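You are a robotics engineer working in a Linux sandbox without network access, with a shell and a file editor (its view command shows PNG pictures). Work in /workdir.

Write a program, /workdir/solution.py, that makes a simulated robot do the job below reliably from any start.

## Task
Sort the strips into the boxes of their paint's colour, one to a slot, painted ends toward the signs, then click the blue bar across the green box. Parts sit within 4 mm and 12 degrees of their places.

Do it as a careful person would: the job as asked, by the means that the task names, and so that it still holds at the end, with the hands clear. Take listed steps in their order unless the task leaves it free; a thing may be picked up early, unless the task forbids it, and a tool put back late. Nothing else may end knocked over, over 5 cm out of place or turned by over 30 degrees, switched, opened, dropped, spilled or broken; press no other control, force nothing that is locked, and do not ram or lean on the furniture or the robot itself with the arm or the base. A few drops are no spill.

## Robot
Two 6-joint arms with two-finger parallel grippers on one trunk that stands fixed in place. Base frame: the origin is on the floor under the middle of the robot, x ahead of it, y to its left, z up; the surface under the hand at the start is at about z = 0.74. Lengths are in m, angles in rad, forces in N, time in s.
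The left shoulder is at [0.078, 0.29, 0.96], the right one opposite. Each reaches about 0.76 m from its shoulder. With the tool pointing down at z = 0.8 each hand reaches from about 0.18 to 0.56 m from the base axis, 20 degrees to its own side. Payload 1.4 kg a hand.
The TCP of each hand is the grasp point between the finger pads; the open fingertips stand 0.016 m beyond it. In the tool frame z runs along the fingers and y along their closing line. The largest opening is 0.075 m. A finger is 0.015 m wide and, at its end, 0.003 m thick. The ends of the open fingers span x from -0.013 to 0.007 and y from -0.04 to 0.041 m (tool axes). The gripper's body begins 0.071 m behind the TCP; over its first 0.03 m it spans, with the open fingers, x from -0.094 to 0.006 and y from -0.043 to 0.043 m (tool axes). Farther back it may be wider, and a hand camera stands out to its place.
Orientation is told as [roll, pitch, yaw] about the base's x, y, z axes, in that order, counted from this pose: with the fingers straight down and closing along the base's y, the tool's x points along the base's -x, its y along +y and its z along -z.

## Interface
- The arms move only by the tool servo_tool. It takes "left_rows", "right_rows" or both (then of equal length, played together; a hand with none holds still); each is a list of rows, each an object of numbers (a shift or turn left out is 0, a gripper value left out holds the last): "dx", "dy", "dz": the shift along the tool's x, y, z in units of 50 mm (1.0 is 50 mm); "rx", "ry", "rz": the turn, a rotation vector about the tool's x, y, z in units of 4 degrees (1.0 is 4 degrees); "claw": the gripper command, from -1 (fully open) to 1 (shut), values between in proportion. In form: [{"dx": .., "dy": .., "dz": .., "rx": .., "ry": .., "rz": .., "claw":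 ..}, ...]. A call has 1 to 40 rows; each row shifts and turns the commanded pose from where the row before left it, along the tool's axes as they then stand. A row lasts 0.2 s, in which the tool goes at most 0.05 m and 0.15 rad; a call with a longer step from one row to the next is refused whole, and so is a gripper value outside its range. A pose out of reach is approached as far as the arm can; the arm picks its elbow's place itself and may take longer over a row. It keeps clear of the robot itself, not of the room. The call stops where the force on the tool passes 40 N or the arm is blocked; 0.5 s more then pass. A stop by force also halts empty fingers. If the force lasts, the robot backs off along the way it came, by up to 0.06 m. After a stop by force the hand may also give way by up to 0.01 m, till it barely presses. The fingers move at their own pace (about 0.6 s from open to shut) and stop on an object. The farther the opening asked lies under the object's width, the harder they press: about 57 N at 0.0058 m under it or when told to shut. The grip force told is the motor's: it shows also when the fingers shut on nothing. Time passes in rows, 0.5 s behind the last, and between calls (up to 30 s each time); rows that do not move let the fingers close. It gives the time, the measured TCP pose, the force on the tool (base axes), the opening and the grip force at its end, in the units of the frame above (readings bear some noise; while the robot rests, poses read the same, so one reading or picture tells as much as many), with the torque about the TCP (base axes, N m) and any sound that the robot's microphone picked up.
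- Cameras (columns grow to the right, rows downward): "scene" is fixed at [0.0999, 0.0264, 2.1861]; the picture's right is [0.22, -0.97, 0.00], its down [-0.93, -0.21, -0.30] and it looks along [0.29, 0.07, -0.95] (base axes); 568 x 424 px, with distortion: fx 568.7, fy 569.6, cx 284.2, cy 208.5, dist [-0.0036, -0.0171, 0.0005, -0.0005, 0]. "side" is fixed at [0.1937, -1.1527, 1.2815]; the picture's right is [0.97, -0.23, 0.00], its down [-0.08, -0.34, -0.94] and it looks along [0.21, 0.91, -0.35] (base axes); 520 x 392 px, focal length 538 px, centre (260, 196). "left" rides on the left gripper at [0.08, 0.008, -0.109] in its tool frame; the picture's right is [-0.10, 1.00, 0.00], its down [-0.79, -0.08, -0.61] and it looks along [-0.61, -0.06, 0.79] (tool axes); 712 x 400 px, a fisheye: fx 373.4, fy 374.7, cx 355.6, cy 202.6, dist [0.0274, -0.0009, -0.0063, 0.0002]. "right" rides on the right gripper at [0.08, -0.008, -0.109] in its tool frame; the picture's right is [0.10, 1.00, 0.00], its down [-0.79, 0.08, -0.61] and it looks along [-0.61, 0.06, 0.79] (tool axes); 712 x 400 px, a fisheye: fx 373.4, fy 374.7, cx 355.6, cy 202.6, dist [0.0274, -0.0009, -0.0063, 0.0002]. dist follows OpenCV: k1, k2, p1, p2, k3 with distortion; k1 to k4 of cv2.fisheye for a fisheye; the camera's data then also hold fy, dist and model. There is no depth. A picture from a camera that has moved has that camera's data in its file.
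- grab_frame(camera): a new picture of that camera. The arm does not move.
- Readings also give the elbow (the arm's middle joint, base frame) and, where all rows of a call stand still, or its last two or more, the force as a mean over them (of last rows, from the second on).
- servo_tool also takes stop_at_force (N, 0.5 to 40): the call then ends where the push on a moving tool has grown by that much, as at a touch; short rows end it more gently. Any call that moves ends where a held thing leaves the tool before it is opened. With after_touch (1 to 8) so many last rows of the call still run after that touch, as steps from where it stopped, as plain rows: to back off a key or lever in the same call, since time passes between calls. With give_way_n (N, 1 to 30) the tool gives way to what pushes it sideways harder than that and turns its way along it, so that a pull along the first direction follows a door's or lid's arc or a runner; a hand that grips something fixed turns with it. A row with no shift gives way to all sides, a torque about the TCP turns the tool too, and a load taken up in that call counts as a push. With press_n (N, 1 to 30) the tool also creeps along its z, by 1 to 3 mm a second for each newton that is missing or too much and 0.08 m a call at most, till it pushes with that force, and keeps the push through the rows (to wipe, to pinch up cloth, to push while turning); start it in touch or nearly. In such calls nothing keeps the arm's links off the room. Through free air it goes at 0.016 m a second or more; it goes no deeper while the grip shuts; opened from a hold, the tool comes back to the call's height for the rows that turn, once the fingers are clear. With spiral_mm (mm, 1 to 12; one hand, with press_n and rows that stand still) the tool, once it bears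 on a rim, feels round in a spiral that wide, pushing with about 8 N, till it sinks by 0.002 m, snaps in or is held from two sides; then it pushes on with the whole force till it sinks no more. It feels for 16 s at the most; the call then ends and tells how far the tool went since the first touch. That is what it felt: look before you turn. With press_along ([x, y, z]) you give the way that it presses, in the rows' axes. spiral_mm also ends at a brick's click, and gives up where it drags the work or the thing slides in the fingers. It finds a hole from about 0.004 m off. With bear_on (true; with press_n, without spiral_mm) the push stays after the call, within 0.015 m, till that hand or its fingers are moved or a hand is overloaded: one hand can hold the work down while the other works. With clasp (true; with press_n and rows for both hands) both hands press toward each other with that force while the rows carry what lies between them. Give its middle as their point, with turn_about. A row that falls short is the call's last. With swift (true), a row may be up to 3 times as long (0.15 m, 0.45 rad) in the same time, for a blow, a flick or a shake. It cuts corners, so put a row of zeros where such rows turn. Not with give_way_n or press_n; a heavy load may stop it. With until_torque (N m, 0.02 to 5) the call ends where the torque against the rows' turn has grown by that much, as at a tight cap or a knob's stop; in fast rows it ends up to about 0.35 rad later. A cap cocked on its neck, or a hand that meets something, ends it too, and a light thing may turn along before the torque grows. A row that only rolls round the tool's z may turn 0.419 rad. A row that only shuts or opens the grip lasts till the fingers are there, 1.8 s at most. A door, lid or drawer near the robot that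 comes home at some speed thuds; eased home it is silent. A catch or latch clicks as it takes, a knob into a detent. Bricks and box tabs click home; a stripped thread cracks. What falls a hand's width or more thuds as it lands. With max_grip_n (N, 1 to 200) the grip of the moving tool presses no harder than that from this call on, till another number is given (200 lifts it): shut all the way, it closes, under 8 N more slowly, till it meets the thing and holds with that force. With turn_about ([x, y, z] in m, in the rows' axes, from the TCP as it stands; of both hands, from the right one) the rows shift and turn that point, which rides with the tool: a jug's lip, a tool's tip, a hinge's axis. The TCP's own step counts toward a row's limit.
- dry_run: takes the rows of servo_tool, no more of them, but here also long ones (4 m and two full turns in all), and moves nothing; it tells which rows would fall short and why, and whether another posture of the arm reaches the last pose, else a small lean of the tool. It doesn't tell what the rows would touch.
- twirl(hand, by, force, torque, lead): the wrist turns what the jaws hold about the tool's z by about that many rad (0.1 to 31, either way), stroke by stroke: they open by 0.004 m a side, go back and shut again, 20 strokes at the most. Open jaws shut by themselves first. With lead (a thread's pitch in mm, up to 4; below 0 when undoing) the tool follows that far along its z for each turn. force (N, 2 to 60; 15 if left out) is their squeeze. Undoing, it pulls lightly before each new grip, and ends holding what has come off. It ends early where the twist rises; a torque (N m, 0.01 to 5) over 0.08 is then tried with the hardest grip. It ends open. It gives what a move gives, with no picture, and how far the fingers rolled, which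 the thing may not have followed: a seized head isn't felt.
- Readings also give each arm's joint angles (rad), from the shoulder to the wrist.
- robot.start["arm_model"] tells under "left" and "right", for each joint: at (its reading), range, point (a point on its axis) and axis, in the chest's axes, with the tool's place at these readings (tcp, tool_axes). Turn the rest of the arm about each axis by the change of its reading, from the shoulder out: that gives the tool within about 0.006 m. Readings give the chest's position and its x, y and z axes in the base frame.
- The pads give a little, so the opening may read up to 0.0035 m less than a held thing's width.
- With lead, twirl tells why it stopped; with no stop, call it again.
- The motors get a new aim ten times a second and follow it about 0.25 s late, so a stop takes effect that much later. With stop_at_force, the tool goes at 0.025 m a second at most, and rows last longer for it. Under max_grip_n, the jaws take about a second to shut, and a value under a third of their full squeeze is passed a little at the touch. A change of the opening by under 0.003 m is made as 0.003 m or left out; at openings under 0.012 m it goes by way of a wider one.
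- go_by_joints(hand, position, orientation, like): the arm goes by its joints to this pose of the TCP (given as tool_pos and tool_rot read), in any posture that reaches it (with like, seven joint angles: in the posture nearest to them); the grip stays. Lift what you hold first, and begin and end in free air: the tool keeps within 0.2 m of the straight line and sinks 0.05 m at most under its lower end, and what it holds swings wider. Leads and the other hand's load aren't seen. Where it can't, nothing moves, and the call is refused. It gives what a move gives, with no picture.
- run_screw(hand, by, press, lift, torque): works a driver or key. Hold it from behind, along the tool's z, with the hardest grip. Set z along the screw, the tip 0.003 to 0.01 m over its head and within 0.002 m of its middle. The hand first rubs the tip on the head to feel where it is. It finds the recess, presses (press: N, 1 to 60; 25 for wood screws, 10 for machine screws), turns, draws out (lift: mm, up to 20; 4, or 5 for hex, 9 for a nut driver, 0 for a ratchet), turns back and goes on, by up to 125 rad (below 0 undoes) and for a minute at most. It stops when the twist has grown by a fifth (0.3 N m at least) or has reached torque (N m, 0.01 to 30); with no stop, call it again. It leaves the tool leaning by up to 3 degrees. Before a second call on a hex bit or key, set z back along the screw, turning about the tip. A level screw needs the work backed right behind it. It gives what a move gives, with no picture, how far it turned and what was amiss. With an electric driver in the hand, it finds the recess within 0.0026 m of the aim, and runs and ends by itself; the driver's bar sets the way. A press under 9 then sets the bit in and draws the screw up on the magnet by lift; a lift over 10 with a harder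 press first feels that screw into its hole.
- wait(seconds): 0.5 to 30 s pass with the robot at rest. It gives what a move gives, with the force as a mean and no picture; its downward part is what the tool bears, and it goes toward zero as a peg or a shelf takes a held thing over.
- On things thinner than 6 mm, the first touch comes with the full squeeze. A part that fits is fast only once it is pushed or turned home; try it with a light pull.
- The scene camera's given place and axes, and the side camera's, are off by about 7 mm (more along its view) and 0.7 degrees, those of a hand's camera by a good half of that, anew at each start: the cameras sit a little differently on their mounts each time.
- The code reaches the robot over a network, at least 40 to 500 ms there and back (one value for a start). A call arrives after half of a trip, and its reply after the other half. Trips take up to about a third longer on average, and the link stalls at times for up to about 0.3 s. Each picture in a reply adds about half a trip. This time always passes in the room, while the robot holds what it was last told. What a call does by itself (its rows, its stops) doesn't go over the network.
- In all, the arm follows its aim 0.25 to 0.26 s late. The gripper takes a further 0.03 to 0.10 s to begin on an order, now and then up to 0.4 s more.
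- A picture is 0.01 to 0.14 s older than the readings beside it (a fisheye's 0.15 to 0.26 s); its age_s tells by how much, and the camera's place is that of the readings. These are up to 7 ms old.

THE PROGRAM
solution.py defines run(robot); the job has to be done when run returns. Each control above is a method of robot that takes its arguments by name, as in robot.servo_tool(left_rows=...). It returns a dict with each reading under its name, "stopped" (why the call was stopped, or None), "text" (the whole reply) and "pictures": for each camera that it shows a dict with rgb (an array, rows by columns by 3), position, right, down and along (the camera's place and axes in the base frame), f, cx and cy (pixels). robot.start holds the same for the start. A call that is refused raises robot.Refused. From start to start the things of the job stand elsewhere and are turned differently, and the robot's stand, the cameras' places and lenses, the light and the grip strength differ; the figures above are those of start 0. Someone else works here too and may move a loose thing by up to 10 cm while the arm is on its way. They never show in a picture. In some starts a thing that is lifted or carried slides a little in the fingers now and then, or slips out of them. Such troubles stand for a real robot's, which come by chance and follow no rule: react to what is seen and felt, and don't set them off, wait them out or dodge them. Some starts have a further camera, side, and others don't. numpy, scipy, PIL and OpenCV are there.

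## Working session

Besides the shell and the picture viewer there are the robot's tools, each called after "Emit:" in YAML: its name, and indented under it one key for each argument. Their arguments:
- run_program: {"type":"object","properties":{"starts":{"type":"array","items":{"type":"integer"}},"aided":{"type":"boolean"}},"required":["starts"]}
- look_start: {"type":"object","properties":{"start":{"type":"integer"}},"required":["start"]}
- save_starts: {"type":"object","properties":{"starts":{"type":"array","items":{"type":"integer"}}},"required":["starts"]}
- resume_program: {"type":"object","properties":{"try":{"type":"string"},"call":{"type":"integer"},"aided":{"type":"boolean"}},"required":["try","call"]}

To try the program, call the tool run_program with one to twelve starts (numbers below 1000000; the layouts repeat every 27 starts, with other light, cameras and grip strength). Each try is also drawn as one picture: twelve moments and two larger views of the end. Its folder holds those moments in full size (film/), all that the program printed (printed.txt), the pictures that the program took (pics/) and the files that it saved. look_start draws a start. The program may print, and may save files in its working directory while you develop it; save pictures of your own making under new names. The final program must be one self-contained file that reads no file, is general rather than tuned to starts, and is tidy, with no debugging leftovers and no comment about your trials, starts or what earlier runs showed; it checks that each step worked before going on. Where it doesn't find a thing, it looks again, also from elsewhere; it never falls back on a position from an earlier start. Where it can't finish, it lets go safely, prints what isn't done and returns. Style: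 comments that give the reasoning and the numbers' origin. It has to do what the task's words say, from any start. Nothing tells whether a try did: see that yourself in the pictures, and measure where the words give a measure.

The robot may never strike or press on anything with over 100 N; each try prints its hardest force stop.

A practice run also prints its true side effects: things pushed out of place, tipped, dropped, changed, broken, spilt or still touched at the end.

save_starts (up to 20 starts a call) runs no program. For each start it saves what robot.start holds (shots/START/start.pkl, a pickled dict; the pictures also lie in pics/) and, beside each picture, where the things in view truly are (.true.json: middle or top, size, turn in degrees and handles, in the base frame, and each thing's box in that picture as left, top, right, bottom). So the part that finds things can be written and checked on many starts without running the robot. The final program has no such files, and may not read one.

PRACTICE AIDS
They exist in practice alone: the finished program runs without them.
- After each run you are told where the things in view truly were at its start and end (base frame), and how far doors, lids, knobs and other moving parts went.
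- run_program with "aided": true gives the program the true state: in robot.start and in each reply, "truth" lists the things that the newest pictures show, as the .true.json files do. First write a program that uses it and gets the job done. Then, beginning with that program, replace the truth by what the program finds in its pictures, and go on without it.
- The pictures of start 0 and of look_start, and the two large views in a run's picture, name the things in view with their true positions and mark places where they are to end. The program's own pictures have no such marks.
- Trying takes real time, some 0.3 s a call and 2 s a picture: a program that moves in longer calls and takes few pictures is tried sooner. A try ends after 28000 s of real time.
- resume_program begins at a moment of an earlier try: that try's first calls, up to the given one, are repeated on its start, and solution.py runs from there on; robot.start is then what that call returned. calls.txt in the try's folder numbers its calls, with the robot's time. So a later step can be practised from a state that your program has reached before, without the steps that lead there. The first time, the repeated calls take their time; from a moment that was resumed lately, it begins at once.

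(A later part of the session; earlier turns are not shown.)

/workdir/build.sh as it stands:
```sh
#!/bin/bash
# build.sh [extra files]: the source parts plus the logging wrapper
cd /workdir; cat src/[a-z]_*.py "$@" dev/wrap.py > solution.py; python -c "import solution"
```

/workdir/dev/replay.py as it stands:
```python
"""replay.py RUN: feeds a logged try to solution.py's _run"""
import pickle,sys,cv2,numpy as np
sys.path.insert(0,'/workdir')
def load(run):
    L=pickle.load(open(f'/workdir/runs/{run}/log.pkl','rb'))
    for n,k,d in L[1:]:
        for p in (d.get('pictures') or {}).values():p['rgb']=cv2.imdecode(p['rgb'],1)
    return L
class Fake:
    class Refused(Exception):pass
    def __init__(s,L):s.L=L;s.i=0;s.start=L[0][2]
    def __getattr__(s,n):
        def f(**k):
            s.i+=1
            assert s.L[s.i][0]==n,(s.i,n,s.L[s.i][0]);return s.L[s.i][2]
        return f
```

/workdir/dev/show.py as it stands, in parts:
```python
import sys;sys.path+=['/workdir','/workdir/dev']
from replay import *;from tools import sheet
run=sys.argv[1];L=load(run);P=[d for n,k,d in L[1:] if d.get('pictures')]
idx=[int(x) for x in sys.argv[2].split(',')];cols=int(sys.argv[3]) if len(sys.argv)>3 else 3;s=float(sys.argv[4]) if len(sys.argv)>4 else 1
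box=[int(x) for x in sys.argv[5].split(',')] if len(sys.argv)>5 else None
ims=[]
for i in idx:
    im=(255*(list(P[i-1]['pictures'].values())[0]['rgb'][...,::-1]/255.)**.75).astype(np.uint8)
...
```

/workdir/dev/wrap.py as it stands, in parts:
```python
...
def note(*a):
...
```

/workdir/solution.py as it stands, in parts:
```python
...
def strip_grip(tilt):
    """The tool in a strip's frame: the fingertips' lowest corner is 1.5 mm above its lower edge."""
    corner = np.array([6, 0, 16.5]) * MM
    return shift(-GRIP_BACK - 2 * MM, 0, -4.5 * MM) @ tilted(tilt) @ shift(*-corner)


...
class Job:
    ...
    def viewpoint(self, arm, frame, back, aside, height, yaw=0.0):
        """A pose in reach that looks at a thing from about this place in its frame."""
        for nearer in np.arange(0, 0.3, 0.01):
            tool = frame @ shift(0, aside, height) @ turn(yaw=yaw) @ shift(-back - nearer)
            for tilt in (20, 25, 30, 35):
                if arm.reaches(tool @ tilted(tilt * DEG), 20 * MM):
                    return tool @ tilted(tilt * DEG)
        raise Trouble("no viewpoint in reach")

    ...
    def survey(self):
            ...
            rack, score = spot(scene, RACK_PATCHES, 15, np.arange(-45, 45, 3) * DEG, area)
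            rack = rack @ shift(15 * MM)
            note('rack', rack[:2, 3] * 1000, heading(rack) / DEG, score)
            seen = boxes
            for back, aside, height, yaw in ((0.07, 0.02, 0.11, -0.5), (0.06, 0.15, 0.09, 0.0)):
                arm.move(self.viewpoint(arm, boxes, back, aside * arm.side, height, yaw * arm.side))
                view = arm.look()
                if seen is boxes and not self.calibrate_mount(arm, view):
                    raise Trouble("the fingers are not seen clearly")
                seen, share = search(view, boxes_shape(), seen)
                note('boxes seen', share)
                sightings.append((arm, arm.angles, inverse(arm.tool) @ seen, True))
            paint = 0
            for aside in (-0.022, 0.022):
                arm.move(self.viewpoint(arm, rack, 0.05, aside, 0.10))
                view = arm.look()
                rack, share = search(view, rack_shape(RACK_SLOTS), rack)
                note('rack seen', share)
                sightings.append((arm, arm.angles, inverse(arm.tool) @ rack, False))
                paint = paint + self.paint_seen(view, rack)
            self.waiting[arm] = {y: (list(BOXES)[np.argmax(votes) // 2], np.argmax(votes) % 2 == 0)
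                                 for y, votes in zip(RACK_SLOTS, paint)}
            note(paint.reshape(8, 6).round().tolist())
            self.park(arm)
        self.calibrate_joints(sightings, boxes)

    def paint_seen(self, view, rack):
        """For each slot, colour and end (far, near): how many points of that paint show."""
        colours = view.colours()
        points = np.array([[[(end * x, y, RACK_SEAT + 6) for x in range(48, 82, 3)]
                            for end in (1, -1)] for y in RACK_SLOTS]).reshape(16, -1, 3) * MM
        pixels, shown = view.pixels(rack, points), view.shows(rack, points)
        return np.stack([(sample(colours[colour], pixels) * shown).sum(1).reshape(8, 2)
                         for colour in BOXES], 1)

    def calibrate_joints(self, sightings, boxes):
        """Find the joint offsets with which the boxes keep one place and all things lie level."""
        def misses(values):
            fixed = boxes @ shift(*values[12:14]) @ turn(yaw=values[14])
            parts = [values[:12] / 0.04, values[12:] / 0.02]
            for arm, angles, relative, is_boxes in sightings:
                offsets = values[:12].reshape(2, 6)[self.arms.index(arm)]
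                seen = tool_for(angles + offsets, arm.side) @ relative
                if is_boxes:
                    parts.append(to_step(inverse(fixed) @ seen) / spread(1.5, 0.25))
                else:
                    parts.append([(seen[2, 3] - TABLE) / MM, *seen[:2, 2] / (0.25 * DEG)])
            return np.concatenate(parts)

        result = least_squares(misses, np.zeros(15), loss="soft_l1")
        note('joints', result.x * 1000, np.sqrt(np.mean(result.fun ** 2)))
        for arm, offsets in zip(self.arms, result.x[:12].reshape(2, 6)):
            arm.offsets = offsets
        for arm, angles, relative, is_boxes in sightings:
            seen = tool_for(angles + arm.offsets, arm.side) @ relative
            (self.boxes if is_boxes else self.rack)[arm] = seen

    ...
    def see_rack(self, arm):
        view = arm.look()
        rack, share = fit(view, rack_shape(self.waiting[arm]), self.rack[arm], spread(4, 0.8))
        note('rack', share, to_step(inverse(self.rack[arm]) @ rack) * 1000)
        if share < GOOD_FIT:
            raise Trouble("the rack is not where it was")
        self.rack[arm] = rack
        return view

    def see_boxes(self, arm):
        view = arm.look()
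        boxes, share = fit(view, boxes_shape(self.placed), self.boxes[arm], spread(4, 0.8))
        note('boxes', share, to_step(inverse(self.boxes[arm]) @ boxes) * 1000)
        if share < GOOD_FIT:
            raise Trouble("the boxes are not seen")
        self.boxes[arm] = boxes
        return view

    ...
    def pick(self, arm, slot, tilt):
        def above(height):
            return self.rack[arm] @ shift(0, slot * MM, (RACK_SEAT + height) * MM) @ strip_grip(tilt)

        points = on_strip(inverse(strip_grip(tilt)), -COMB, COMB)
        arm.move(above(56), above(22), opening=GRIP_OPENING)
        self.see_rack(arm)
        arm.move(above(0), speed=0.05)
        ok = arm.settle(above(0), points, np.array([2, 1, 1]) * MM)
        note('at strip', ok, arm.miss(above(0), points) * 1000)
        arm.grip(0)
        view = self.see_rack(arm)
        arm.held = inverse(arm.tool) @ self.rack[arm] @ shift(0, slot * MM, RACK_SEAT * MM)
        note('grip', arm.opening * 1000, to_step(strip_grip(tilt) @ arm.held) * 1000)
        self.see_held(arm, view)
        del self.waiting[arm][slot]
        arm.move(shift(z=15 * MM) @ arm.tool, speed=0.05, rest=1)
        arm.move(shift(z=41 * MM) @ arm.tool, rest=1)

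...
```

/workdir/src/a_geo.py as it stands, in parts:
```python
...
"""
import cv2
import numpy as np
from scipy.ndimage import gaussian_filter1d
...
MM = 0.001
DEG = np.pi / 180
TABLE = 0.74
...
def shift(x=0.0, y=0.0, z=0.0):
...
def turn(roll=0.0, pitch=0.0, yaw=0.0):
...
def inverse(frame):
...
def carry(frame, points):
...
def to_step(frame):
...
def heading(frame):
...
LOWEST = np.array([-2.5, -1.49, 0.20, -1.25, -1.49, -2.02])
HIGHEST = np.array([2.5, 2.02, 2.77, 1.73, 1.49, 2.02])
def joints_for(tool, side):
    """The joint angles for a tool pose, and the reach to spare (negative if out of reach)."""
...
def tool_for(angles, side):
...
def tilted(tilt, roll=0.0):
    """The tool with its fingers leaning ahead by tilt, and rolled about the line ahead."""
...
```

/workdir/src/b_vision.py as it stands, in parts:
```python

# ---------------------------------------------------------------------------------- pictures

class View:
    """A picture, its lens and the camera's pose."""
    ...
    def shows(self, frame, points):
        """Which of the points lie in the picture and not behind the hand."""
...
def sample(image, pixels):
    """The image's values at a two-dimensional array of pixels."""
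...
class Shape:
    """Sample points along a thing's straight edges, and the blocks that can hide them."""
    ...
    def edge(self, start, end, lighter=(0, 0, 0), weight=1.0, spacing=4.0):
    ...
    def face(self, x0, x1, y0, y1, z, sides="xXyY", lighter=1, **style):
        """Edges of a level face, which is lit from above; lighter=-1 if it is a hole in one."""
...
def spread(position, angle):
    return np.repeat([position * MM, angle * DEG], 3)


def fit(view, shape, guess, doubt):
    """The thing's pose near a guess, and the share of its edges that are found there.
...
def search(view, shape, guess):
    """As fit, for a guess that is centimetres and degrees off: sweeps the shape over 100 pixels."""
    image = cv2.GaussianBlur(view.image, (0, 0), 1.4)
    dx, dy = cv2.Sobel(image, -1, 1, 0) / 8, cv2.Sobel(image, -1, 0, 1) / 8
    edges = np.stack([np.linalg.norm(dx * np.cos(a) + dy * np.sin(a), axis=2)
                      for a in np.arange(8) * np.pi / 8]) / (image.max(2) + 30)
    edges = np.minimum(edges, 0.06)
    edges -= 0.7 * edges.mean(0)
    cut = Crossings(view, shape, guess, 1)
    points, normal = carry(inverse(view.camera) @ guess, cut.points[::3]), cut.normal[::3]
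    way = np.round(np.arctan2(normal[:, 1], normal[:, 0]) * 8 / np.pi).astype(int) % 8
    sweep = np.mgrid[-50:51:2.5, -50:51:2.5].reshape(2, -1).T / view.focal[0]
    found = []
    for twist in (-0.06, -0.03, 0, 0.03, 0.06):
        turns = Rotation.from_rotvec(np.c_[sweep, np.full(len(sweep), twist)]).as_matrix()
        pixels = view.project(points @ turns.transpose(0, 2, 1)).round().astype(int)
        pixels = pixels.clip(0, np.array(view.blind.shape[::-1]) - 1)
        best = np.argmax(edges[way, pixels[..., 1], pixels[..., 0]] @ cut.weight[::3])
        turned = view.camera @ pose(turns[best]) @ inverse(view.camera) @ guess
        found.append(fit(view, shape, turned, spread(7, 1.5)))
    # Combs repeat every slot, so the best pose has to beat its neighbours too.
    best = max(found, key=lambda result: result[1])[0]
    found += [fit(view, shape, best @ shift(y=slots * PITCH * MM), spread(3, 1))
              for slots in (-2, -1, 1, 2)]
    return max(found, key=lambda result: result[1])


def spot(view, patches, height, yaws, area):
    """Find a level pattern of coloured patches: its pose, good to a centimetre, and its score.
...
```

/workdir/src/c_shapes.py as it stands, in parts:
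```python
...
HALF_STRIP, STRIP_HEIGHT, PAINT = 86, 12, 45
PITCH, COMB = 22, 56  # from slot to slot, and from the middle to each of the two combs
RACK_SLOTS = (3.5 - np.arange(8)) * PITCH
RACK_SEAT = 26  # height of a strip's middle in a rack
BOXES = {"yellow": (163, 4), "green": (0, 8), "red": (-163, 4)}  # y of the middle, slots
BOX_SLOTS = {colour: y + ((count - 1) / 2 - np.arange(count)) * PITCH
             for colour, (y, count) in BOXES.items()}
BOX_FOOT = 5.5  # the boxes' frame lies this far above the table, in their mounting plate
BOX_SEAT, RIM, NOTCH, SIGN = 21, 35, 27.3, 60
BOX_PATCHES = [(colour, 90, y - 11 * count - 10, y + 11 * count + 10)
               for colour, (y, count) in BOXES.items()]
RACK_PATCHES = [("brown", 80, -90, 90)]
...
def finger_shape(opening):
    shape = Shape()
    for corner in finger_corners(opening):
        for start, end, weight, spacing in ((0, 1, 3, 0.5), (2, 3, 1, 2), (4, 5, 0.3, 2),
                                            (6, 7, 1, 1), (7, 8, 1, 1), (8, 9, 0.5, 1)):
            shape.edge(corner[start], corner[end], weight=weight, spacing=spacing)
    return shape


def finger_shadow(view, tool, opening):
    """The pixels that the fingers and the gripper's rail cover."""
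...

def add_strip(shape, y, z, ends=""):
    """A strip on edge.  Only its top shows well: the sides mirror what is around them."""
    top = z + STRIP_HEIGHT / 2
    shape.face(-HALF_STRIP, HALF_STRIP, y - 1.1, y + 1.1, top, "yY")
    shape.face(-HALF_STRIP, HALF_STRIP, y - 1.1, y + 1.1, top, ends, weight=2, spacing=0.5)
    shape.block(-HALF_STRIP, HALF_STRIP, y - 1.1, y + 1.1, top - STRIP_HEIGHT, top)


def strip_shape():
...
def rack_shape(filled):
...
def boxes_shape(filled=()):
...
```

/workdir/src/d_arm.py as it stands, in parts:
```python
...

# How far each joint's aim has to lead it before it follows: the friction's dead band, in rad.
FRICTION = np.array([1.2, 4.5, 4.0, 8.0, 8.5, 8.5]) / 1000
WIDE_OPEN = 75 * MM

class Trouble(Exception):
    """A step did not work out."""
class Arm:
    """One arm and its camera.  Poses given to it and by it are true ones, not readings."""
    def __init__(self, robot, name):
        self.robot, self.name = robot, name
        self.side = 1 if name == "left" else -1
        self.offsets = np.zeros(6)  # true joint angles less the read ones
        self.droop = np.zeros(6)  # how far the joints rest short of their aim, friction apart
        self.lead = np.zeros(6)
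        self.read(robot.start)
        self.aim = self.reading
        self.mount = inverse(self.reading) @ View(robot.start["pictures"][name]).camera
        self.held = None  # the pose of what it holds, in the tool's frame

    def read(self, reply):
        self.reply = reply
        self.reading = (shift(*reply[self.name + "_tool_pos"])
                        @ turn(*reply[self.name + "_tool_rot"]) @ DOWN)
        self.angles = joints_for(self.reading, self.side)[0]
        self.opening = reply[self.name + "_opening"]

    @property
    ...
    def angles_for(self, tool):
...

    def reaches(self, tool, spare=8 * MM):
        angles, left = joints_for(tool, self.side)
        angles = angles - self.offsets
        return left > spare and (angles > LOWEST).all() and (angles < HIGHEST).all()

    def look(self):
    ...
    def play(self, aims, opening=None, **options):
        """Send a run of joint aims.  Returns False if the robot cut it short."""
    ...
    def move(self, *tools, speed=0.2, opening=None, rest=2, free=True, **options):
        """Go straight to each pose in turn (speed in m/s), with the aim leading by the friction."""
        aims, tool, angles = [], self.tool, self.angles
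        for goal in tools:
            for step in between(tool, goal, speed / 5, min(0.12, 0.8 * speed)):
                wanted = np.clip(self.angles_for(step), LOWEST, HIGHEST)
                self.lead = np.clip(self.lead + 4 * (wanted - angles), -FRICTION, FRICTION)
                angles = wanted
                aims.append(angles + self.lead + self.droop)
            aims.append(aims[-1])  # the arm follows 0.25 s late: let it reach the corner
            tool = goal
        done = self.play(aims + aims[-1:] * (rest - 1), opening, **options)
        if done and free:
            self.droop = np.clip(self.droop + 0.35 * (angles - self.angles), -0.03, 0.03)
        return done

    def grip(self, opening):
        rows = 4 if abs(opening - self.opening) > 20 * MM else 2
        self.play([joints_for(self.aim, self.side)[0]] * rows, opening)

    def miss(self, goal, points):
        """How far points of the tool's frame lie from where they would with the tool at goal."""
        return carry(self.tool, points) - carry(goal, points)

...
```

```bash
cd /workdir && python - <<'E'
import re
p='src/d_arm.py';s=open(p).read()
s=s.replace('''# How far each joint's aim has to lead it before it follows: the friction's dead band, in rad.
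FRICTION = np.array([1.2, 4.5, 4.0, 8.0, 8.5, 8.5]) / 1000
''','''# In rad, to either side: how far a link trails its motor's reading (the gears' play), and how far
# the aim has to lead before the link follows (that play and the friction's dead band).
PLAY = np.array([2.4, 1.4, 0.9, 1.1, 1.3, 0.7]) / 1000
LEAD = PLAY + np.array([1.2, 4.5, 4.0, 8.0, 8.5, 8.5]) / 1000
''')
s=s.replace("-FRICTION, FRICTION)","-LEAD, LEAD)")
s=s.replace('''        self.read(robot.start)
''','''        self.angles = np.zeros(6)
        self.read(robot.start)
''')
s=s.replace('''        self.angles = joints_for(self.reading, self.side)[0]
        self.opening = reply[self.name + "_opening"]
''','''        motors = joints_for(self.reading, self.side)[0]
        self.angles = np.clip(self.angles, motors - PLAY, motors + PLAY)
        self.opening = reply[self.name + "_opening"]
        self.force = np.array(reply[self.name + "_force"])
''')
s=s.replace('''    def reaches(self, tool, spare=8 * MM):
        angles, left = joints_for(tool, self.side)
        angles = angles - self.offsets
        return left > spare and (angles > LOWEST).all() and (angles < HIGHEST).all()
''','''    def ease(self, tool):
        """How far the pose lies within the joints' ranges, in rad; 1 mm of reach counts 0.01."""
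        angles, spare = joints_for(tool, self.side)
        angles = angles - self.offsets
        return min(10 * (spare - 8 * MM), *(angles - LOWEST), *(HIGHEST - angles))
''')
s=s.replace('''    def grip(self, opening):''','''    def travel(self, goal, *further, **options):
        """A long way, high up.  It leads through the joints' halfway pose, so that the wrist turns
        the way round that its range allows."""
        halfway = tool_for((self.angles + self.angles_for(goal)) / 2 + self.offsets, self.side)
        halfway[2, 3] = max(self.tool[2, 3], goal[2, 3])
        return self.move(halfway, goal, *further, **options)

    def relax(self):
        """Stop pushing: aim at where the arm is."""
        self.lead = np.zeros(6)
        self.play([self.angles + self.droop] * 2)

    def grip(self, opening):''')
open(p,'w').write(s)

p='src/b_vision.py';s=open(p).read()
s=s.replace('''    # Combs repeat every slot, so the best pose has to beat its neighbours too.
    best = max(found, key=lambda result: result[1])[0]
    found += [fit(view, shape, best @ shift(y=slots * PITCH * MM), spread(3, 1))
              for slots in (-2, -1, 1, 2)]
    return max(found, key=lambda result: result[1])
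''','''    return best_in_row(view, shape, best_of(found), (-2, -1, 1, 2))


def best_of(results):
    return max(results, key=lambda result: result[1])


def best_in_row(view, shape, result, slots=(-1, 1)):
    """Combs repeat with every slot, so a fit has to beat its neighbours."""
    return best_of([result] + [fit(view, shape, result[0] @ shift(y=count * PITCH * MM),
                                   spread(3, 1)) for count in slots])
''')
open(p,'w').write(s)

p='src/c_shapes.py';s=open(p).read()
s=s.replace('''def add_strip(shape, y, z, ends=""):''','''def add_strip(shape, y, z):''')
s=s.replace('''    shape.face(-HALF_STRIP, HALF_STRIP, y - 1.1, y + 1.1, top, ends, weight=2, spacing=0.5)
''','')
s=s.replace('''    shape = Shape()
    add_strip(shape, 0, 0, "xX")
    return shape
''','''    """One strip, with its ends and the border of its paint, which lies toward +x."""
    shape = Shape()
    add_strip(shape, 0, 0)
    border = HALF_STRIP - PAINT
    for x, z in ((-HALF_STRIP, -6), (-HALF_STRIP, 6), (border, 6), (HALF_STRIP, 6),
                 (HALF_STRIP, -6)):
        shape.edge((x, -1.1, z), (x, 1.1, z), weight=2, spacing=0.5)
    for y in (-1.1, 1.1):
        shape.edge((border, y, -6), (HALF_STRIP, y, -6), weight=0.5)
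        for x in (-HALF_STRIP, border, HALF_STRIP):
            shape.edge((x, y, -6), (x, y, 6), weight=0.5, spacing=2)
    return shape
''')
open(p,'w').write(s)
E
cat > src/e_job.py <<'E'

# ---------------------------------------------------------------------------------- the job

GRIP_BACK = 30 * MM  # a strip is held this far before its middle, so its near end is in view
GRIP_OPENING = 14 * MM  # the neighbours stand 21 mm away, a finger is up to 7 mm thick there
CARRY = TABLE + 85 * MM  # height of a carried thing's middle: it clears the signs by 10 mm
LEAST_TILT = 20 * DEG  # from here on the camera sees both combs
GOOD_FIT = 0.55  # a right fit finds 0.8 of the edges or more, a wrong one under 0.45
HALF_TURN = turn(yaw=np.pi)
COMBS = np.array([[-COMB, 0, 0], [COMB, 0, 0]]) * MM


class Moved(Trouble):
    """A thing is not where it was last seen."""


class Slid(Trouble):
    """What the hand holds no longer lies in it as it was taken."""


class Dropped(Trouble):
    """The hand is empty."""


def strip_grip(tilt):
    """The tool in a strip's frame: the fingertips' lowest corner is 1.5 mm above its lower edge."""
    corner = np.array([6, 0, 16.5]) * MM
    return shift(-GRIP_BACK - 2 * MM, 0, -4.5 * MM) @ tilted(tilt) @ shift(*-corner)


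def raised(frame, height):
    return shift(z=height) @ frame


def distance_to(frame, half_x, half_y, points):
    """How far points lie, seen from above, from a rectangle about the frame's origin."""
    outside = abs(carry(inverse(frame), points)[..., :2]) - [half_x, half_y]
    return np.linalg.norm(np.maximum(outside, 0), axis=-1)


class Job:
    def __init__(self, robot):
        self.robot = robot
        self.arms = [Arm(robot, "left"), Arm(robot, "right")]
        self.boxes = {}  # the boxes' pose as each arm last saw it
        self.rack = {}  # the pose of each arm's rack
        self.waiting = {}  # for each arm: y of the slot -> (colour, painted end points ahead)
        self.placed = {}  # y of the slot -> colour
        self.working = None

    # ------------------------------------------------------------------------------ survey

    def park(self, arm):
        arm.travel(shift(0.25, 0.46 * arm.side, 0.98) @ tilted(0), opening=WIDE_OPEN, rest=1)

    def use(self, arm):
        """One arm works at a time, the other waits at its side."""
        if self.working not in (None, arm):
            self.park(self.working)
        self.working = arm

    def viewpoint(self, arm, frame, back, aside, height, yaw=0.0):
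        """A pose in reach that looks at a thing from about this place in its frame."""
        for nearer in np.arange(0, 0.3, 0.01):
            tool = frame @ shift(0, aside, height) @ turn(yaw=yaw) @ shift(-back - nearer)
            for tilt in (20, 25, 30, 35):
                if arm.ease(tool @ tilted(tilt * DEG)) > 0.12:
                    return tool @ tilted(tilt * DEG)
        raise Trouble("no viewpoint in reach")

    def calibrate_mount(self, arm, view):
        view.blind[:] = False
        fingers, share = fit(view, finger_shape(arm.opening), arm.tool, spread(4, 0.4))
        note('mount', arm.name, share, to_step(inverse(arm.tool) @ fingers) * 1000)
        if share < 0.7:
            return False
        arm.mount = inverse(fingers) @ view.camera
        view.camera = arm.tool @ arm.mount
        view.blind = finger_shadow(view, arm.tool, arm.opening)
        return True

    def survey(self):
        for arm in self.arms:
            self.park(arm)
        scene = View(self.robot.grab_frame(camera="scene")["pictures"]["scene"])
        boxes, score = spot(scene, BOX_PATCHES, 25, np.arange(-12, 13, 3) * DEG, (0.2, 0.9, -0.5, 0.5))
        boxes = boxes @ shift(z=BOX_FOOT * MM)
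        note('boxes', boxes[:2, 3] * 1000, score)
        sightings = []
        for arm in self.arms[::-1]:
            self.use(arm)
            area = (0.2, 0.8, *sorted([boxes[1, 3] + 0.2 * arm.side, 0.8 * arm.side]))
            rack, score = spot(scene, RACK_PATCHES, 15, np.arange(-45, 45, 3) * DEG, area)
            rack = rack @ shift(15 * MM)
            note('rack', rack[:2, 3] * 1000, heading(rack) / DEG, score)
            seen = boxes
            for back, aside, height, yaw in ((0.07, 0.02, 0.11, -0.5), (0.06, 0.15, 0.09, 0.0)):
                arm.move(self.viewpoint(arm, boxes, back, aside * arm.side, height, yaw * arm.side))
                view = arm.look()
                if seen is boxes and not self.calibrate_mount(arm, view):
                    raise Trouble("the fingers are not seen clearly")
                seen, share = search(view, boxes_shape(), seen)
                note('boxes seen', share)
                sightings.append((arm, arm.angles, inverse(arm.tool) @ seen, True))
            paint = 0
            for aside in (-0.022, 0.022):
                arm.move(self.viewpoint(arm, rack, 0.05, aside, 0.10))
                view = arm.look()
                rack, share = search(view, rack_shape(RACK_SLOTS), rack)
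                note('rack seen', share)
                sightings.append((arm, arm.angles, inverse(arm.tool) @ rack, False))
                paint = paint + self.paint_seen(view, rack)
            self.waiting[arm] = {y: (list(BOXES)[np.argmax(votes) // 2], np.argmax(votes) % 2 == 0)
                                 for y, votes in zip(RACK_SLOTS, paint)}
            note(''.join(c[0].upper() if a else c[0] for c, a in self.waiting[arm].values()), np.sort(paint.reshape(8, 6))[:, -2:].T.ravel())
        self.calibrate_joints(sightings, boxes)

    def paint_seen(self, view, rack):
        """For each slot, colour and end (far, near): how many points of that paint show."""
        colours = view.colours()
        points = np.array([[[(end * x, y, RACK_SEAT + 6) for x in range(48, 82, 3)]
                            for end in (1, -1)] for y in RACK_SLOTS]).reshape(16, -1, 3) * MM
        pixels, shown = view.pixels(rack, points), view.shows(rack, points)
        return np.stack([(sample(colours[colour], pixels) * shown).sum(1).reshape(8, 2)
                         for colour in BOXES], 1)

    def calibrate_joints(self, sightings, boxes):
        """Find the joint offsets with which the boxes keep one place and all things lie level."""
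        def misses(values):
            fixed = boxes @ shift(*values[12:14]) @ turn(yaw=values[14])
            parts = [values[:12] / 0.04, values[12:] / 0.02]
            for arm, angles, relative, is_boxes in sightings:
                offsets = values[:12].reshape(2, 6)[self.arms.index(arm)]
                seen = tool_for(angles + offsets, arm.side) @ relative
                if is_boxes:
                    parts.append(to_step(inverse(fixed) @ seen) / spread(1.5, 0.25))
                else:
                    parts.append([(seen[2, 3] - TABLE) / MM, *seen[:2, 2] / (0.25 * DEG)])
            return np.concatenate(parts)

        result = least_squares(misses, np.zeros(15), loss="soft_l1")
        note('joints', result.x * 1000, np.sqrt(np.mean(result.fun ** 2)))
        for arm, offsets in zip(self.arms, result.x[:12].reshape(2, 6)):
            arm.offsets = offsets
        for arm, angles, relative, is_boxes in sightings:
            seen = tool_for(angles + arm.offsets, arm.side) @ relative
            (self.boxes if is_boxes else self.rack)[arm] = seen

    # ------------------------------------------------------------------------------ looking

    def see_rack(self, arm, view):
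        shape = rack_shape(self.waiting[arm])
        rack, share = best_in_row(view, shape, fit(view, shape, self.rack[arm], spread(4, 0.8)))
        note('rack', share, to_step(inverse(self.rack[arm]) @ rack) * 1000)
        if share < 0.75:
            raise Moved("the rack is not where it was")
        self.rack[arm] = rack
        return rack

    def see_boxes(self, arm, view):
        boxes, share = fit(view, boxes_shape(self.placed), self.boxes[arm], spread(4, 0.8))
        note('boxes', share, to_step(inverse(self.boxes[arm]) @ boxes) * 1000)
        if share < GOOD_FIT:
            raise Trouble("the boxes are not seen")
        self.boxes[arm] = boxes

    def see_held(self, arm, view, taken=None):
        """Correct the held strip's pose: it twists a little as the pads take it.

        The camera looks along the strip, so it can't tell a slide from a swing between the pads.
        Both move the near end in the picture, though.
        """
        if arm.opening < 0.5 * MM:
            raise Dropped("the strip is not in the hand")
        guess = arm.tool @ arm.held
        strip, share = fit(view, strip_shape(), guess, spread([3, 1, 0.2], [0.2, 0.1, 0.7]))
        note('held', share, to_step(inverse(guess) @ strip) * 1000)
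        arm.held = inverse(arm.tool) @ strip
        if share < GOOD_FIT or (taken is not None and abs((inverse(taken) @ arm.held)[0, 3]) > 1.5 * MM):
            raise Slid("the strip has moved in the fingers")

    # ------------------------------------------------------------------------------ strips

    def tilt_for(self, arm, slot):
        for tilt in np.arange(LEAST_TILT, 50 * DEG, 2 * DEG):
            if arm.ease(self.boxes[arm] @ shift(0, slot * MM, (RIM + 12) * MM) @ strip_grip(tilt)) > 0:
                return tilt
        return np.inf

    def take(self, arm, strip, grip, see):
        """Take a standing strip.  see(view, guess) finds its pose in a picture."""
        self.use(arm)
        arm.travel(raised(strip @ grip, CARRY - strip[2, 3]), raised(strip @ grip, 22 * MM),
                   opening=GRIP_OPENING)
        strip = see(arm.look(), strip)
        points = carry(inverse(grip), COMBS)
        arm.move(strip @ grip, speed=0.05)
        for _ in range(3):
            arm.settle(strip @ grip, points, np.array([1.5, 0.7, 0.8]) * MM, strip)
            strip = see(arm.look(), strip)
            note('at strip', arm.miss(strip @ grip, points, strip).ravel() * 1000)
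            if (abs(arm.miss(strip @ grip, points, strip)) < np.array([3, 1.3, 1.5]) * MM).all():
                break
        arm.held = inverse(arm.tool) @ strip
        arm.grip(0)
        self.see_held(arm, arm.look())
        arm.move(raised(arm.tool, 15 * MM), speed=0.05, rest=1)
        self.lift(arm)

    def lift(self, arm):
        arm.move(raised(arm.tool, CARRY - (arm.tool @ arm.held)[2, 3]), rest=1)

    def free_place(self, arm, taker, grip, height):
        """A pose on the bare table before the boxes where arm can put down what it holds, and
        taker can take it with this grip."""
        line = np.linspace([-0.1, 0, 0], [0.1, 0, 0], 9)
        boxes, best = self.boxes[arm], (None, 0)
        for x, y, yaw in product(np.arange(-0.26, -0.13, 0.02), np.arange(-0.3, 0.31, 0.03),
                                 np.arange(0, 360, 15) * DEG):
            place = shift(boxes[0, 3] + x, boxes[1, 3] + y, TABLE + height) @ turn(yaw=yaw)
            points = carry(place, line)
            # The table reaches 0.33 m before the boxes' middle.
            room = min(distance_to(boxes, 0.104, 0.221, points).min(),
                       (points[:, 0] - boxes[0, 3] + 0.34).min(),
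                       *(distance_to(rack, 0.095, 0.093, points).min() for rack in self.rack.values()))
            merit = 8 * (room - 0.015)
            for mover, tool in ((arm, place @ inverse(arm.held)), (taker, place @ grip)):
                if merit > best[1]:
                    merit = min(merit, mover.ease(tool), mover.ease(raised(tool, 0.08)))
            if merit > best[1]:
                best = (place, merit)
        if best[0] is None:
            raise Trouble("there is no free place on the table")
        note('free place', best[0][:2, 3] * 1000, heading(best[0]) / DEG, best[1])
        return best[0]

    def put_down(self, arm, place):
        """Set what the arm holds on the table, feeling for it, and say where it stands."""
        tool = place @ inverse(arm.held)
        arm.travel(raised(tool, CARRY - place[2, 3]), raised(tool, 25 * MM), rest=1)
        arm.move(raised(tool, 5 * MM), speed=0.05)
        for height in np.arange(2, -12, -1.5) * MM:
            arm.move(raised(tool, height), speed=0.02, rest=1, free=False)
            note('down', height * 1000, (arm.tool[2, 3] - tool[2, 3]) * 1000, arm.force)
            if arm.force[2] > 6:
                break
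        arm.relax()
        note('relaxed', (arm.tool[2, 3] - tool[2, 3]) * 1000, arm.force)
        stands = arm.tool @ arm.held
        arm.grip(30 * MM)
        arm.held = None
        arm.move(raised(arm.tool, 20 * MM), speed=0.05, rest=1)
        arm.move(raised(arm.tool, 60 * MM), rest=1)
        return shift(*stands[:3, 3]) @ turn(yaw=heading(stands))

    def regrasp(self, arm, taker, grip):
        """Stand the strip on the table and take it anew: this turns it round, passes it to the
        other arm, or mends a grip that has slid."""
        first = self.put_down(arm, self.free_place(arm, taker, grip, STRIP_HEIGHT / 2 * MM))

        def see(view, guess):
            strip, share = fit(view, strip_shape(), guess, spread([5, 5, 1], [0.1, 0.3, 2]))
            note('standing', share, to_step(inverse(first) @ strip) * 1000)
            if share < GOOD_FIT:
                raise Dropped("the strip does not stand where it was put")
            return strip

        self.take(taker, first, grip, see)

    def place(self, arm, slot):
        """Put the held strip into a slot.

        The box is only 4 mm longer than the strip.  So the near end, which the camera sees, dips
        in first, well clear of its wall; then the strip draws back to that wall, which leaves the
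        same room for the far end.
        """
        taken = arm.held

        def at(x, height, slope=3.5 * DEG):
            """The tool with the lower corner of the strip's near end at this height."""
            corner = shift(-HALF_STRIP * MM, 0, -STRIP_HEIGHT / 2 * MM)
            return (self.boxes[arm] @ shift((x - HALF_STRIP) * MM, slot * MM, height * MM)
                    @ turn(pitch=-slope) @ inverse(corner) @ inverse(arm.held))

        def look():
            view = arm.look()
            self.see_boxes(arm, view)
            self.see_held(arm, view, taken)

        def miss(*where):
            return arm.miss(at(*where), carry(arm.held, COMBS))

        def steer(x, height, within):
            for _ in range(4):
                arm.settle(at(x, height), carry(arm.held, COMBS), 0.7 * within)
                look()
                note('steer', x, height, miss(x, height).ravel() * 1000, arm.force)
                if (abs(miss(x, height)) < within).all():
                    return

        arm.travel(at(-30, 70), at(-8, RIM + 12))
        look()
        arm.move(at(1.5, RIM + 4), speed=0.04)
        steer(1.5, RIM + 4, np.array([1.5, 3, 2]) * MM)
        arm.move(at(1.5, RIM - 4), at(-1, RIM - 6), speed=0.03)
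        steer(-1, RIM - 6, np.array([1.2, 0.9, 2]) * MM)
        arm.move(at(-1, RIM - 14), speed=0.02, free=False)
        note('in', miss(-1, RIM - 14).ravel() * 1000, arm.force)
        arm.move(at(-0.5, BOX_SEAT - 6, 0), speed=0.02, free=False)
        try:
            look()
        except Slid:
            note('SLID at seat')
        note('seat', miss(-0.5, BOX_SEAT - 6, 0).ravel() * 1000, arm.force)
        arm.relax()
        arm.grip(GRIP_OPENING - 2 * MM)
        arm.held = None
        arm.move(raised(arm.tool, 25 * MM), speed=0.05, rest=1)
        arm.move(shift(-0.02, 0.04 * arm.side, 25 * MM) @ arm.tool)
        self.see_boxes(arm, arm.look())

    def sort_strip(self, arm, rack_slot):
        colour, ahead = self.waiting[arm][rack_slot]
        slot = max((y for y in BOX_SLOTS[colour] if y not in self.placed), key=lambda y: y * arm.side)
        # Passing a strip over is worth 14 degrees of tilt, unless it has to be put down anyway.
        placer = min(self.arms, key=lambda other: self.tilt_for(other, slot)
                     + (other is not arm) * (14 if ahead else 1) * DEG)
        grip = strip_grip(self.tilt_for(placer, slot))
        direct = ahead and placer is arm
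        note('=====', arm.name, colour, ahead, slot, placer.name, self.tilt_for(placer, slot) / DEG)
        facing = np.eye(4) if ahead else HALF_TURN
        in_rack = shift(0, rack_slot * MM, RACK_SEAT * MM) @ facing
        self.take(arm, self.rack[arm] @ in_rack, grip if direct else facing @ strip_grip(LEAST_TILT),
                  lambda view, _: self.see_rack(arm, view) @ in_rack)
        del self.waiting[arm][rack_slot]
        for _ in range(3):
            if not direct:
                self.regrasp(arm, placer, grip)
            try:
                self.place(placer, slot)
                self.placed[slot] = colour
                return
            except Slid:
                note('SLID')
                self.lift(placer)
                arm, direct = placer, False

    def sort_strips(self):
        """In the order of the instruction board.  Strips that face the wrong way come last in each
        rack: they get the inner slots, where the other arm may be the better one."""
        for colour, arm, ahead in product(BOXES, self.arms, (True, False)):
            for slot in [y for y, paint in self.waiting[arm].items() if paint == (colour, ahead)]:
                self.sort_strip(arm, slot)
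E
python - <<'E'
p='/workdir/src/a_geo.py';s=open(p).read()
s=s.replace('import cv2\n','from itertools import product\n\nimport cv2\n');open(p,'w').write(s)
p='/workdir/src/b_vision.py';s=open(p).read()
s=s.replace('''    return np.repeat([position * MM, angle * DEG], 3)''','''    """Six doubts from one or three in mm and one or three in degrees."""
    return np.r_[np.ones(3) * position * MM, np.ones(3) * angle * DEG]''');open(p,'w').write(s)
p='/workdir/src/d_arm.py';s=open(p).read()
i=s.index('    def miss(')
s=s[:i]+'''    def miss(self, goal, points, frame=np.eye(4)):
        """How far points of the tool lie from where they would at goal, along the frame's axes."""
        return (carry(self.tool, points) - carry(goal, points)) @ frame[:3, :3]

    def settle(self, goal, points, within, frame=np.eye(4)):
        """Move until the points are this near their goals.  Stick and slip take a few tries."""
        for _ in range(6):
            if (abs(self.miss(goal, points, frame)) <= within).all():
                break
            self.move(goal, speed=0.04, rest=1)
'''
open(p,'w').write(s)
E
cat > dev/t_run.py <<'E'


def run(robot):
    job = Job(robot)
    job.survey()
    job.sort_strips()
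    job.park(job.working)
E
./build.sh dev/t_run.py
```

```text
(no output)
```

Emit:
run_program:
  starts: [0,1]
  aided: true

```text
start 0: the program ran to its end; ended at 249 s after 188 calls; force stops 0; side effects: none; picture: runs/008_start0/film.png
truly, at the start (base frame, m): yellow-tipped strip middle [0.5, 0.486, 0.766], turned -108.0 degrees; green-tipped strip middle [0.493, 0.465, 0.766], turned -108.0 degrees; green-tipped strip middle [0.487, 0.444, 0.766], turned 72.0 degrees; yellow-tipped strip middle [0.48, 0.423, 0.766], turned -108.0 degrees; green-tipped strip middle [0.473, 0.402, 0.766], turned -108.0 degrees; yellow-tipped strip middle [0.466, 0.381, 0.766], turned 72.0 degrees; yellow-tipped strip middle [0.46, 0.36, 0.766], turned -108.0 degrees; green-tipped strip middle [0.453, 0.339, 0.766], turned -108.0 degrees; green-tipped strip middle [0.389, -0.206, 0.766], turned -96.0 degrees; red-tipped strip middle [0.386, -0.228, 0.766], turned 84.0 degrees; green-tipped strip middle [0.384, -0.25, 0.766], turned -96.0 degrees; green-tipped strip middle [0.382, -0.271, 0.766], turned -96.0 degrees; red-tipped strip middle [0.38, -0.293, 0.766], turned -96.0 degrees; red-tipped strip middle [0.378, -0.315, 0.766], turned -96.0 degrees; green-tipped strip middle [0.376, -0.337, 0.766], turned 84.0 degrees; red-tipped strip middle [0.373, -0.359, 0.766], turned -96.0 degrees
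truly, at the end (base frame, m): yellow-tipped strip middle [0.511, 0.236, 0.766], turned -90.0 degrees; green-tipped strip middle [0.493, 0.465, 0.766], turned -108.0 degrees; green-tipped strip middle [0.487, 0.444, 0.766], turned 72.0 degrees; yellow-tipped strip middle [0.498, 0.235, 0.777], turned -180.0 degrees; green-tipped strip middle [0.473, 0.402, 0.766], turned -108.0 degrees; yellow-tipped strip middle [0.466, 0.381, 0.766], turned 72.0 degrees; yellow-tipped strip middle [0.295, 0.055, 0.741], turned 179.0 degrees; green-tipped strip middle [0.453, 0.339, 0.766], turned -108.0 degrees; green-tipped strip middle [0.389, -0.206, 0.766], turned -96.0 degrees; red-tipped strip middle [0.386, -0.228, 0.766], turned 84.0 degrees; green-tipped strip middle [0.384, -0.25, 0.766], turned -96.0 degrees; green-tipped strip middle [0.382, -0.271, 0.766], turned -96.0 degrees; red-tipped strip middle [0.38, -0.293, 0.766], turned -96.0 degrees; red-tipped strip middle [0.378, -0.315, 0.766], turned -96.0 degrees; green-tipped strip middle [0.376, -0.337, 0.766], turned 84.0 degrees; red-tipped strip middle [0.373, -0.359, 0.766], turned -96.0 degrees
~~~~~~~~~~^^
  File "solution.py", line 980, in sort_strips
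    self.sort_strip(arm, slot)
    ~~~~~~~~~~~~~~~^^^^^^^^^^^
  File "solution.py", line 965, in sort_strip
    self.regrasp(arm, placer, grip)
    ~~~~~~~~~~~~^^^^^^^^^^^^^^^^^^^
  File "solution.py", line 895, in regrasp
    self.take(taker, first, grip, see)
    ~~~~~~~~~^^^^^^^^^^^^^^^^^^^^^^^^^
  File "solution.py", line 822, in take
    strip = see(arm.look(), strip)
  File "solution.py", line 892, in see
    raise Dropped("the strip does not stand where it was put")
<run_path>.Dropped: the strip does not stand where it was put

start 1: the program ran to its end; ended at 2110 s after 1401 calls; force stops 0; side effects: none; picture: runs/008_start1/film.png
truly, at the start (base frame, m): yellow-tipped strip middle [0.458, 0.58, 0.766], turned -66.0 degrees; green-tipped strip middle [0.467, 0.56, 0.766], turned -66.0 degrees; green-tipped strip middle [0.476, 0.539, 0.766], turned 114.0 degrees; yellow-tipped strip middle [0.485, 0.519, 0.766], turned -66.0 degrees; green-tipped strip middle [0.494, 0.499, 0.766], turned -66.0 degrees; yellow-tipped strip middle [0.503, 0.479, 0.766], turned 114.0 degrees; yellow-tipped strip middle [0.512, 0.459, 0.766], turned -66.0 degrees; green-tipped strip middle [0.521, 0.439, 0.766], turned -66.0 degrees; green-tipped strip middle [0.547, -0.145, 0.766], turned -81.0 degrees; red-tipped strip middle [0.55, -0.167, 0.766], turned 99.0 degrees; green-tipped strip middle [0.554, -0.188, 0.766], turned -81.0 degrees; green-tipped strip middle [0.557, -0.21, 0.766], turned -81.0 degrees; red-tipped strip middle [0.561, -0.232, 0.766], turned -81.0 degrees; red-tipped strip middle [0.565, -0.253, 0.766], turned -81.0 degrees; green-tipped strip middle [0.568, -0.275, 0.766], turned 99.0 degrees; red-tipped strip middle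 [0.572, -0.297, 0.766], turned -81.0 degrees
truly, at the end (base frame, m): yellow-tipped strip middle [0.559, 0.336, 0.766], turned -90.0 degrees; green-tipped strip middle [0.559, 0.216, 0.766], turned -90.0 degrees; green-tipped strip middle [0.559, 0.151, 0.766], turned -90.0 degrees; yellow-tipped strip middle [0.559, 0.314, 0.766], turned -90.0 degrees; green-tipped strip middle [0.559, 0.195, 0.766], turned -90.0 degrees; yellow-tipped strip middle [0.559, 0.27, 0.766], turned -90.0 degrees; yellow-tipped strip middle [0.559, 0.292, 0.766], turned -90.0 degrees; green-tipped strip middle [0.559, 0.173, 0.766], turned -90.0 degrees; green-tipped strip middle [0.559, 0.063, 0.766], turned -90.0 degrees; red-tipped strip middle [0.559, -0.012, 0.766], turned -90.0 degrees; green-tipped strip middle [0.556, 0.083, 0.775], turned -88.0 degrees; green-tipped strip middle [0.549, 0.09, 0.775], turned 180.0 degrees; red-tipped strip middle [0.559, -0.056, 0.766], turned -90.0 degrees; red-tipped strip middle [0.559, -0.034, 0.766], turned -90.0 degrees; green-tipped strip middle [0.559, 0.107, 0.766], turned -90.0 degrees; red-tipped strip middle [0.553, -0.028, 0.775], turned 180.0 degrees
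```

```bash
cd /workdir; cut -c1-150 runs/008_start0/notes.txt | sed -n '16,130p'; grep -c . runs/008_start1/notes.txt; grep -n "=====\|SLID\|STOP" runs/008_start1/notes.txt | cut -c1-200 | head -70
```

```text
[9 40] joints [ 26.37  28.5  -34.78  75.05  17.44  -9.36   3.41  17.07 -21.06   4.91  34.18 -18.01 -15.92   8.43  15.26] 0.71
[9 40] ===== left yellow True 196.0 left 20.0
[10 43] rack 0.93 [-1.86  0.79 -1.61  1.12 -3.34  2.22]
[11 48] rack 0.93 [-2.15 -0.06 -0.25 -3.24  1.97  2.05]
[11 48] at strip [ 2.87 -0.25  0.17  2.87 -0.75  0.6 ]
[12 50] held 0.77 [-0.19 -0.24 -0.03  0.02 -0.57 -4.03]
[13 56] boxes 0.79 [ 1.68  4.73 -1.23  0.64  1.25  5.91]
[13 56] held 0.54 [ 0.69  0.17  0.07 -0.25  1.08 -4.67]
[13 56] SLID
[13 57] free place [268.02  24.84] -90.0 0.68
[13 64] down 2.0 1.83 [-1.8  1.1  1.9]
[13 65] down 0.5 1.5 [-2.3  1.2  0.2]
[13 66] down -1.0 0.91 [-2.7  3.3  8.8]
[13 67] relaxed 1.06 [ 0.9 -0.3  0.5]
[14 74] standing 0.86 [ 3.42 -0.46  0.05 -0.12 -7.09 -6.65]
[15 80] standing 0.98 [ -0.27  -0.99  -0.35  -0.6  -10.98  -8.31]
[15 80] at strip [2.95 0.06 0.86 2.95 0.41 0.15]
[16 82] held 0.95 [-0.19  0.27 -0.07  0.16 -1.11 -5.93]
[17 89] boxes 0.79 [-1.86 -1.88  0.61  0.25 -0.2  -5.84]
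[17 89] held 0.71 [-0.11  0.   -0.02  0.18 -0.43  0.67]
[18 90] boxes 0.78 [ 0.39  0.1  -0.57  1.96 -2.16  0.72]
[18 90] held 0.67 [ 0.12 -0.03 -0.04 -0.2  -0.72 -0.79]
[18 90] steer 1.5 39 [-0.2  -0.47  0.3  -0.2  -0.66  0.4 ] [-3.7  0.4  0.6]
[19 93] boxes 0.78 [ 1.05 -0.03  1.34 -0.94 -1.97  1.83]
[19 93] held 0.47 [-4.18 -0.04 -0.   -0.02 -0.02 -2.66]
[19 93] SLID
[19 94] free place [287.63  53.02] -90.0 0.69
[19 101] down 2.0 2.31 [ 0.4 -0.7  1.7]
[19 102] down 0.5 0.92 [-2.3  1.8  4.4]
[19 103] down -1.0 0.24 [-3.7  4.2  8.6]
[19 104] relaxed 0.63 [-0.9  0.4 -0.9]
[20 111] standing 0.99 [  5.42   0.74   0.94  -0.09 -14.28   3.18]
[21 114] standing 0.85 [ -1.06   0.46   2.35  -0.45 -17.88   1.98]
[21 114] at strip [ 5.81 -0.2  -1.84  5.81 -0.08 -2.45]
[22 116] standing 0.98 [ 4.6   0.86  0.89 -0.69 -8.88  1.01]
[22 116] at strip [-6.18 -0.84  1.27 -6.18 -0.67  1.78]
[23 118] standing 0.96 [  5.54   0.06  -0.12  -0.98 -16.82   0.89]
[23 118] at strip [-1.1   0.85  1.66 -1.11  1.25  0.51]
[24 119] held 0.93 [ 0.25  1.22 -0.02 -0.28 -0.1  -1.56]
[25 126] boxes 0.8 [-0.88 -0.26 -0.73 -1.44  3.68 -1.  ]
[25 126] held 0.71 [-0.23  0.25 -0.01 -0.61 -0.12  2.13]
[26 132] boxes 0.79 [ 0.73  0.77 -0.76  3.55 -0.77  2.9 ]
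[26 132] held 0.65 [ 0.23 -0.25 -0.05 -0.31 -0.96 -2.78]
[26 132] steer 1.5 39 [ 0.58 -0.65  0.16  0.58 -1.32  0.25] [-0.2 -0.2 -2. ]
[27 140] boxes 0.79 [-0.56 -0.69  0.   -1.22 -0.1  -1.66]
[27 140] held 0.48 [-6.23 -0.21 -0.01  0.01 -0.11 -4.64]
[27 140] SLID
[27 141] ===== left yellow True 196.0 left 20.0
[28 144] rack 0.97 [ 4.96 -0.24  1.37  2.72 -1.44 -3.08]
[29 147] rack 0.95 [-1.87 -0.06 -0.88 -4.91  2.47  2.81]
[29 147] at strip [ 2.34 -0.03  1.14  2.34 -0.39  1.26]
[30 149] held 0.97 [ 0.06 -0.23  0.04 -0.19  0.6  -9.65]
[31 154] boxes 0.8 [ 1.4   2.27 -0.03 -2.01  0.83  3.95]
[31 154] held 0.44 [ 0.43  1.39 -0.03 -0.59 -0.48  5.56]
[31 154] SLID
[31 155] free place [268.28  25.12] -90.0 0.68
[31 162] down 2.0 2.09 [0.  0.5 2.1]
[31 163] down 0.5 1.27 [-0.4  2.2  4.4]
[31 164] down -1.0 0.42 [-2.3  3.1  7.4]
[31 165] relaxed 1.42 [0.5 0.3 0.3]
[32 172] standing 0.86 [ 2.69 -0.7  -0.28 -0.11 -2.04 -7.66]
[33 177] standing 0.94 [  0.75  -1.21  -0.58  -0.55 -13.33  -9.65]
[33 177] at strip [ 2.6   0.23  1.28  2.6   0.25 -0.08]
[34 179] held 0.95 [ 0.82  0.3  -0.06  0.11 -1.01 -7.31]
[35 186] boxes 0.81 [-2.39 -3.01  1.07 -0.02 -0.14 -8.09]
[35 186] held 0.79 [-0.22  0.45 -0.05 -0.54 -1.02  3.47]
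[36 188] boxes 0.79 [ 0.64  0.89 -0.62  0.12 -0.56  2.97]
[36 188] held 0.49 [-1.07  2.2  -0.01 -0.36 -0.03  1.27]
[36 188] SLID
[36 190] free place [286.58  52.96] -90.0 0.68
[36 197] down 2.0 1.71 [-0.9  0.9  1.1]
[36 198] down 0.5 1.05 [-0.1  1.6  2.4]
[36 199] down -1.0 -0.41 [-1.8  1.6  5.6]
[36 200] down -2.5 -0.77 [-1.9  3.2  5.4]
[36 201] down -4.0 -1.22 [-0.3  1.  18.2]
[36 202] relaxed -0.78 [-0.6  1.   0.1]
[37 208] standing 0.98 [  2.07  -1.33   2.15  -0.22 -17.55  -7.37]
[38 210] standing 0.96 [  2.13  -1.7    0.84  -0.78 -16.15  -7.42]
[38 210] at strip [-1.31  0.5   0.87 -1.31  0.36  0.78]
[39 211] held 0.92 [-0.01  0.72 -0.03 -0.02 -0.44 -3.06]
[40 218] boxes 0.83 [ 0.34 -0.35  0.3   0.22  0.95  0.38]
[40 218] held 0.49 [-0.55  0.38  0.05 -0.53  0.72  1.97]
[40 218] SLID
[40 220] ===== left yellow True 196.0 left 20.0
[41 222] rack 0.96 [ 4.52 -1.79  1.66  0.37 -0.11 -3.94]
[42 226] rack 0.95 [-1.89  1.16 -1.13 -1.25 -0.21  5.09]
[42 226] at strip [ 1.6  -0.79  1.13  1.6  -1.14  0.88]
[43 228] held 0.81 [ 0.71 -1.05 -0.01  0.03 -0.4  -9.96]
[44 232] boxes 0.81 [ 1.16  2.48  0.01  0.32 -0.07  4.7 ]
[44 232] held 0.54 [ 0.6   0.58 -0.02 -0.55 -0.26  5.45]
[44 232] SLID
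[44 234] free place [288.05  55.12] -90.0 0.68
[44 241] down 2.0 1.96 [-0.5 -0.6  2.2]
[44 242] down 0.5 0.7 [-0.3  0.5  6.9]
[44 243] relaxed 0.73 [ 0.1  0.8 -0.6]
[45 249] standing 0.12 [-2.8   1.92 -0.16  0.03 -0.31 20.81]
[45 249] Traceback (most recent call last):
  File "solution.py", line 1015, in run
    _run(_Proxy(robot))
    ~~~~^^^^^^^^^^^^^^^
  File "solution.py", line 986, in run
    job.sort_strips()
    ~~~~~~~~~~~~~~~^^
  File "solution.py", line 980, in sort_strips
    self.sort_strip(arm, slot)
    ~~~~~~~~~~~~~~~^^^^^^^^^^^
  File "solution.py", line 965, in sort_strip
    self.regrasp(arm, placer, grip)
    ~~~~~~~~~~~~^^^^^^^^^^^^^^^^^^^
  File "solution.py", line 895, in regrasp
    self.take(taker, first, grip, see)
    ~~~~~~~~~^^^^^^^^^^^^^^^^^^^^^^^^^
  File "solution.py", line 822, in take
    strip = see(arm.look(), strip)
  File "solution.py", line 892, in see
756
17:[9 44] ===== left yellow True 196.0 left 20.0
31:[16 72] SLID
53:[24 135] SLID
87:[35 223] SLID at seat
90:[36 230] ===== left yellow True 174.0 left 20.0
101:[42 263] SLID
126:[50 318] SLID at seat
129:[51 325] ===== left yellow True 152.0 left 20.0
145:[59 357] SLID
179:[71 456] ===== left yellow False 130.0 left 20.0
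217:[86 569] ===== left green True 77.0 left 20.0
233:[94 613] SLID
258:[103 668] SLID
286:[112 742] ===== left green True 55.0 left 20.0
304:[120 783] SLID at seat
307:[121 790] ===== left green True 33.0 left 20.0
334:[132 838] SLID at seat
337:[133 845] ===== left green False 11.0 left 20.0
374:[147 948] SLID at seat
377:[148 956] ===== right green True -77.0 left 20.0
420:[165 1107] SLID at seat
423:[166 1114] ===== right green True -55.0 left 20.0
460:[181 1242] SLID at seat
463:[182 1249] ===== right green True -33.0 left 20.0
488:[193 1346] SLID
507:[199 1391] SLID
526:[205 1458] SLID
527:[205 1460] ===== right green False -33.0 left 20.0
568:[221 1603] SLID at seat
571:[222 1610] ===== right red True -196.0 right 20.0
588:[230 1653] SLID
621:[241 1748] ===== right red True -174.0 right 20.0
644:[251 1799] ===== right red True -152.0 right 22.0
656:[257 1828] SLID
676:[264 1884] SLID
705:[273 1964] SLID
706:[273 1966] ===== right red False -152.0 right 22.0
730:[283 2039] SLID
```

```bash
cd /workdir && python dev/show.py 008_start0 12,13,16,17,18,19,24,25,26,27,30,31,34,35,36,39,40,43,44 10 3 325,10,385,190; cp v/a.png v/b.png; python dev/show.py 008_start0 14,15,20,21,22,45 2 1
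```

```text
(no output)
```

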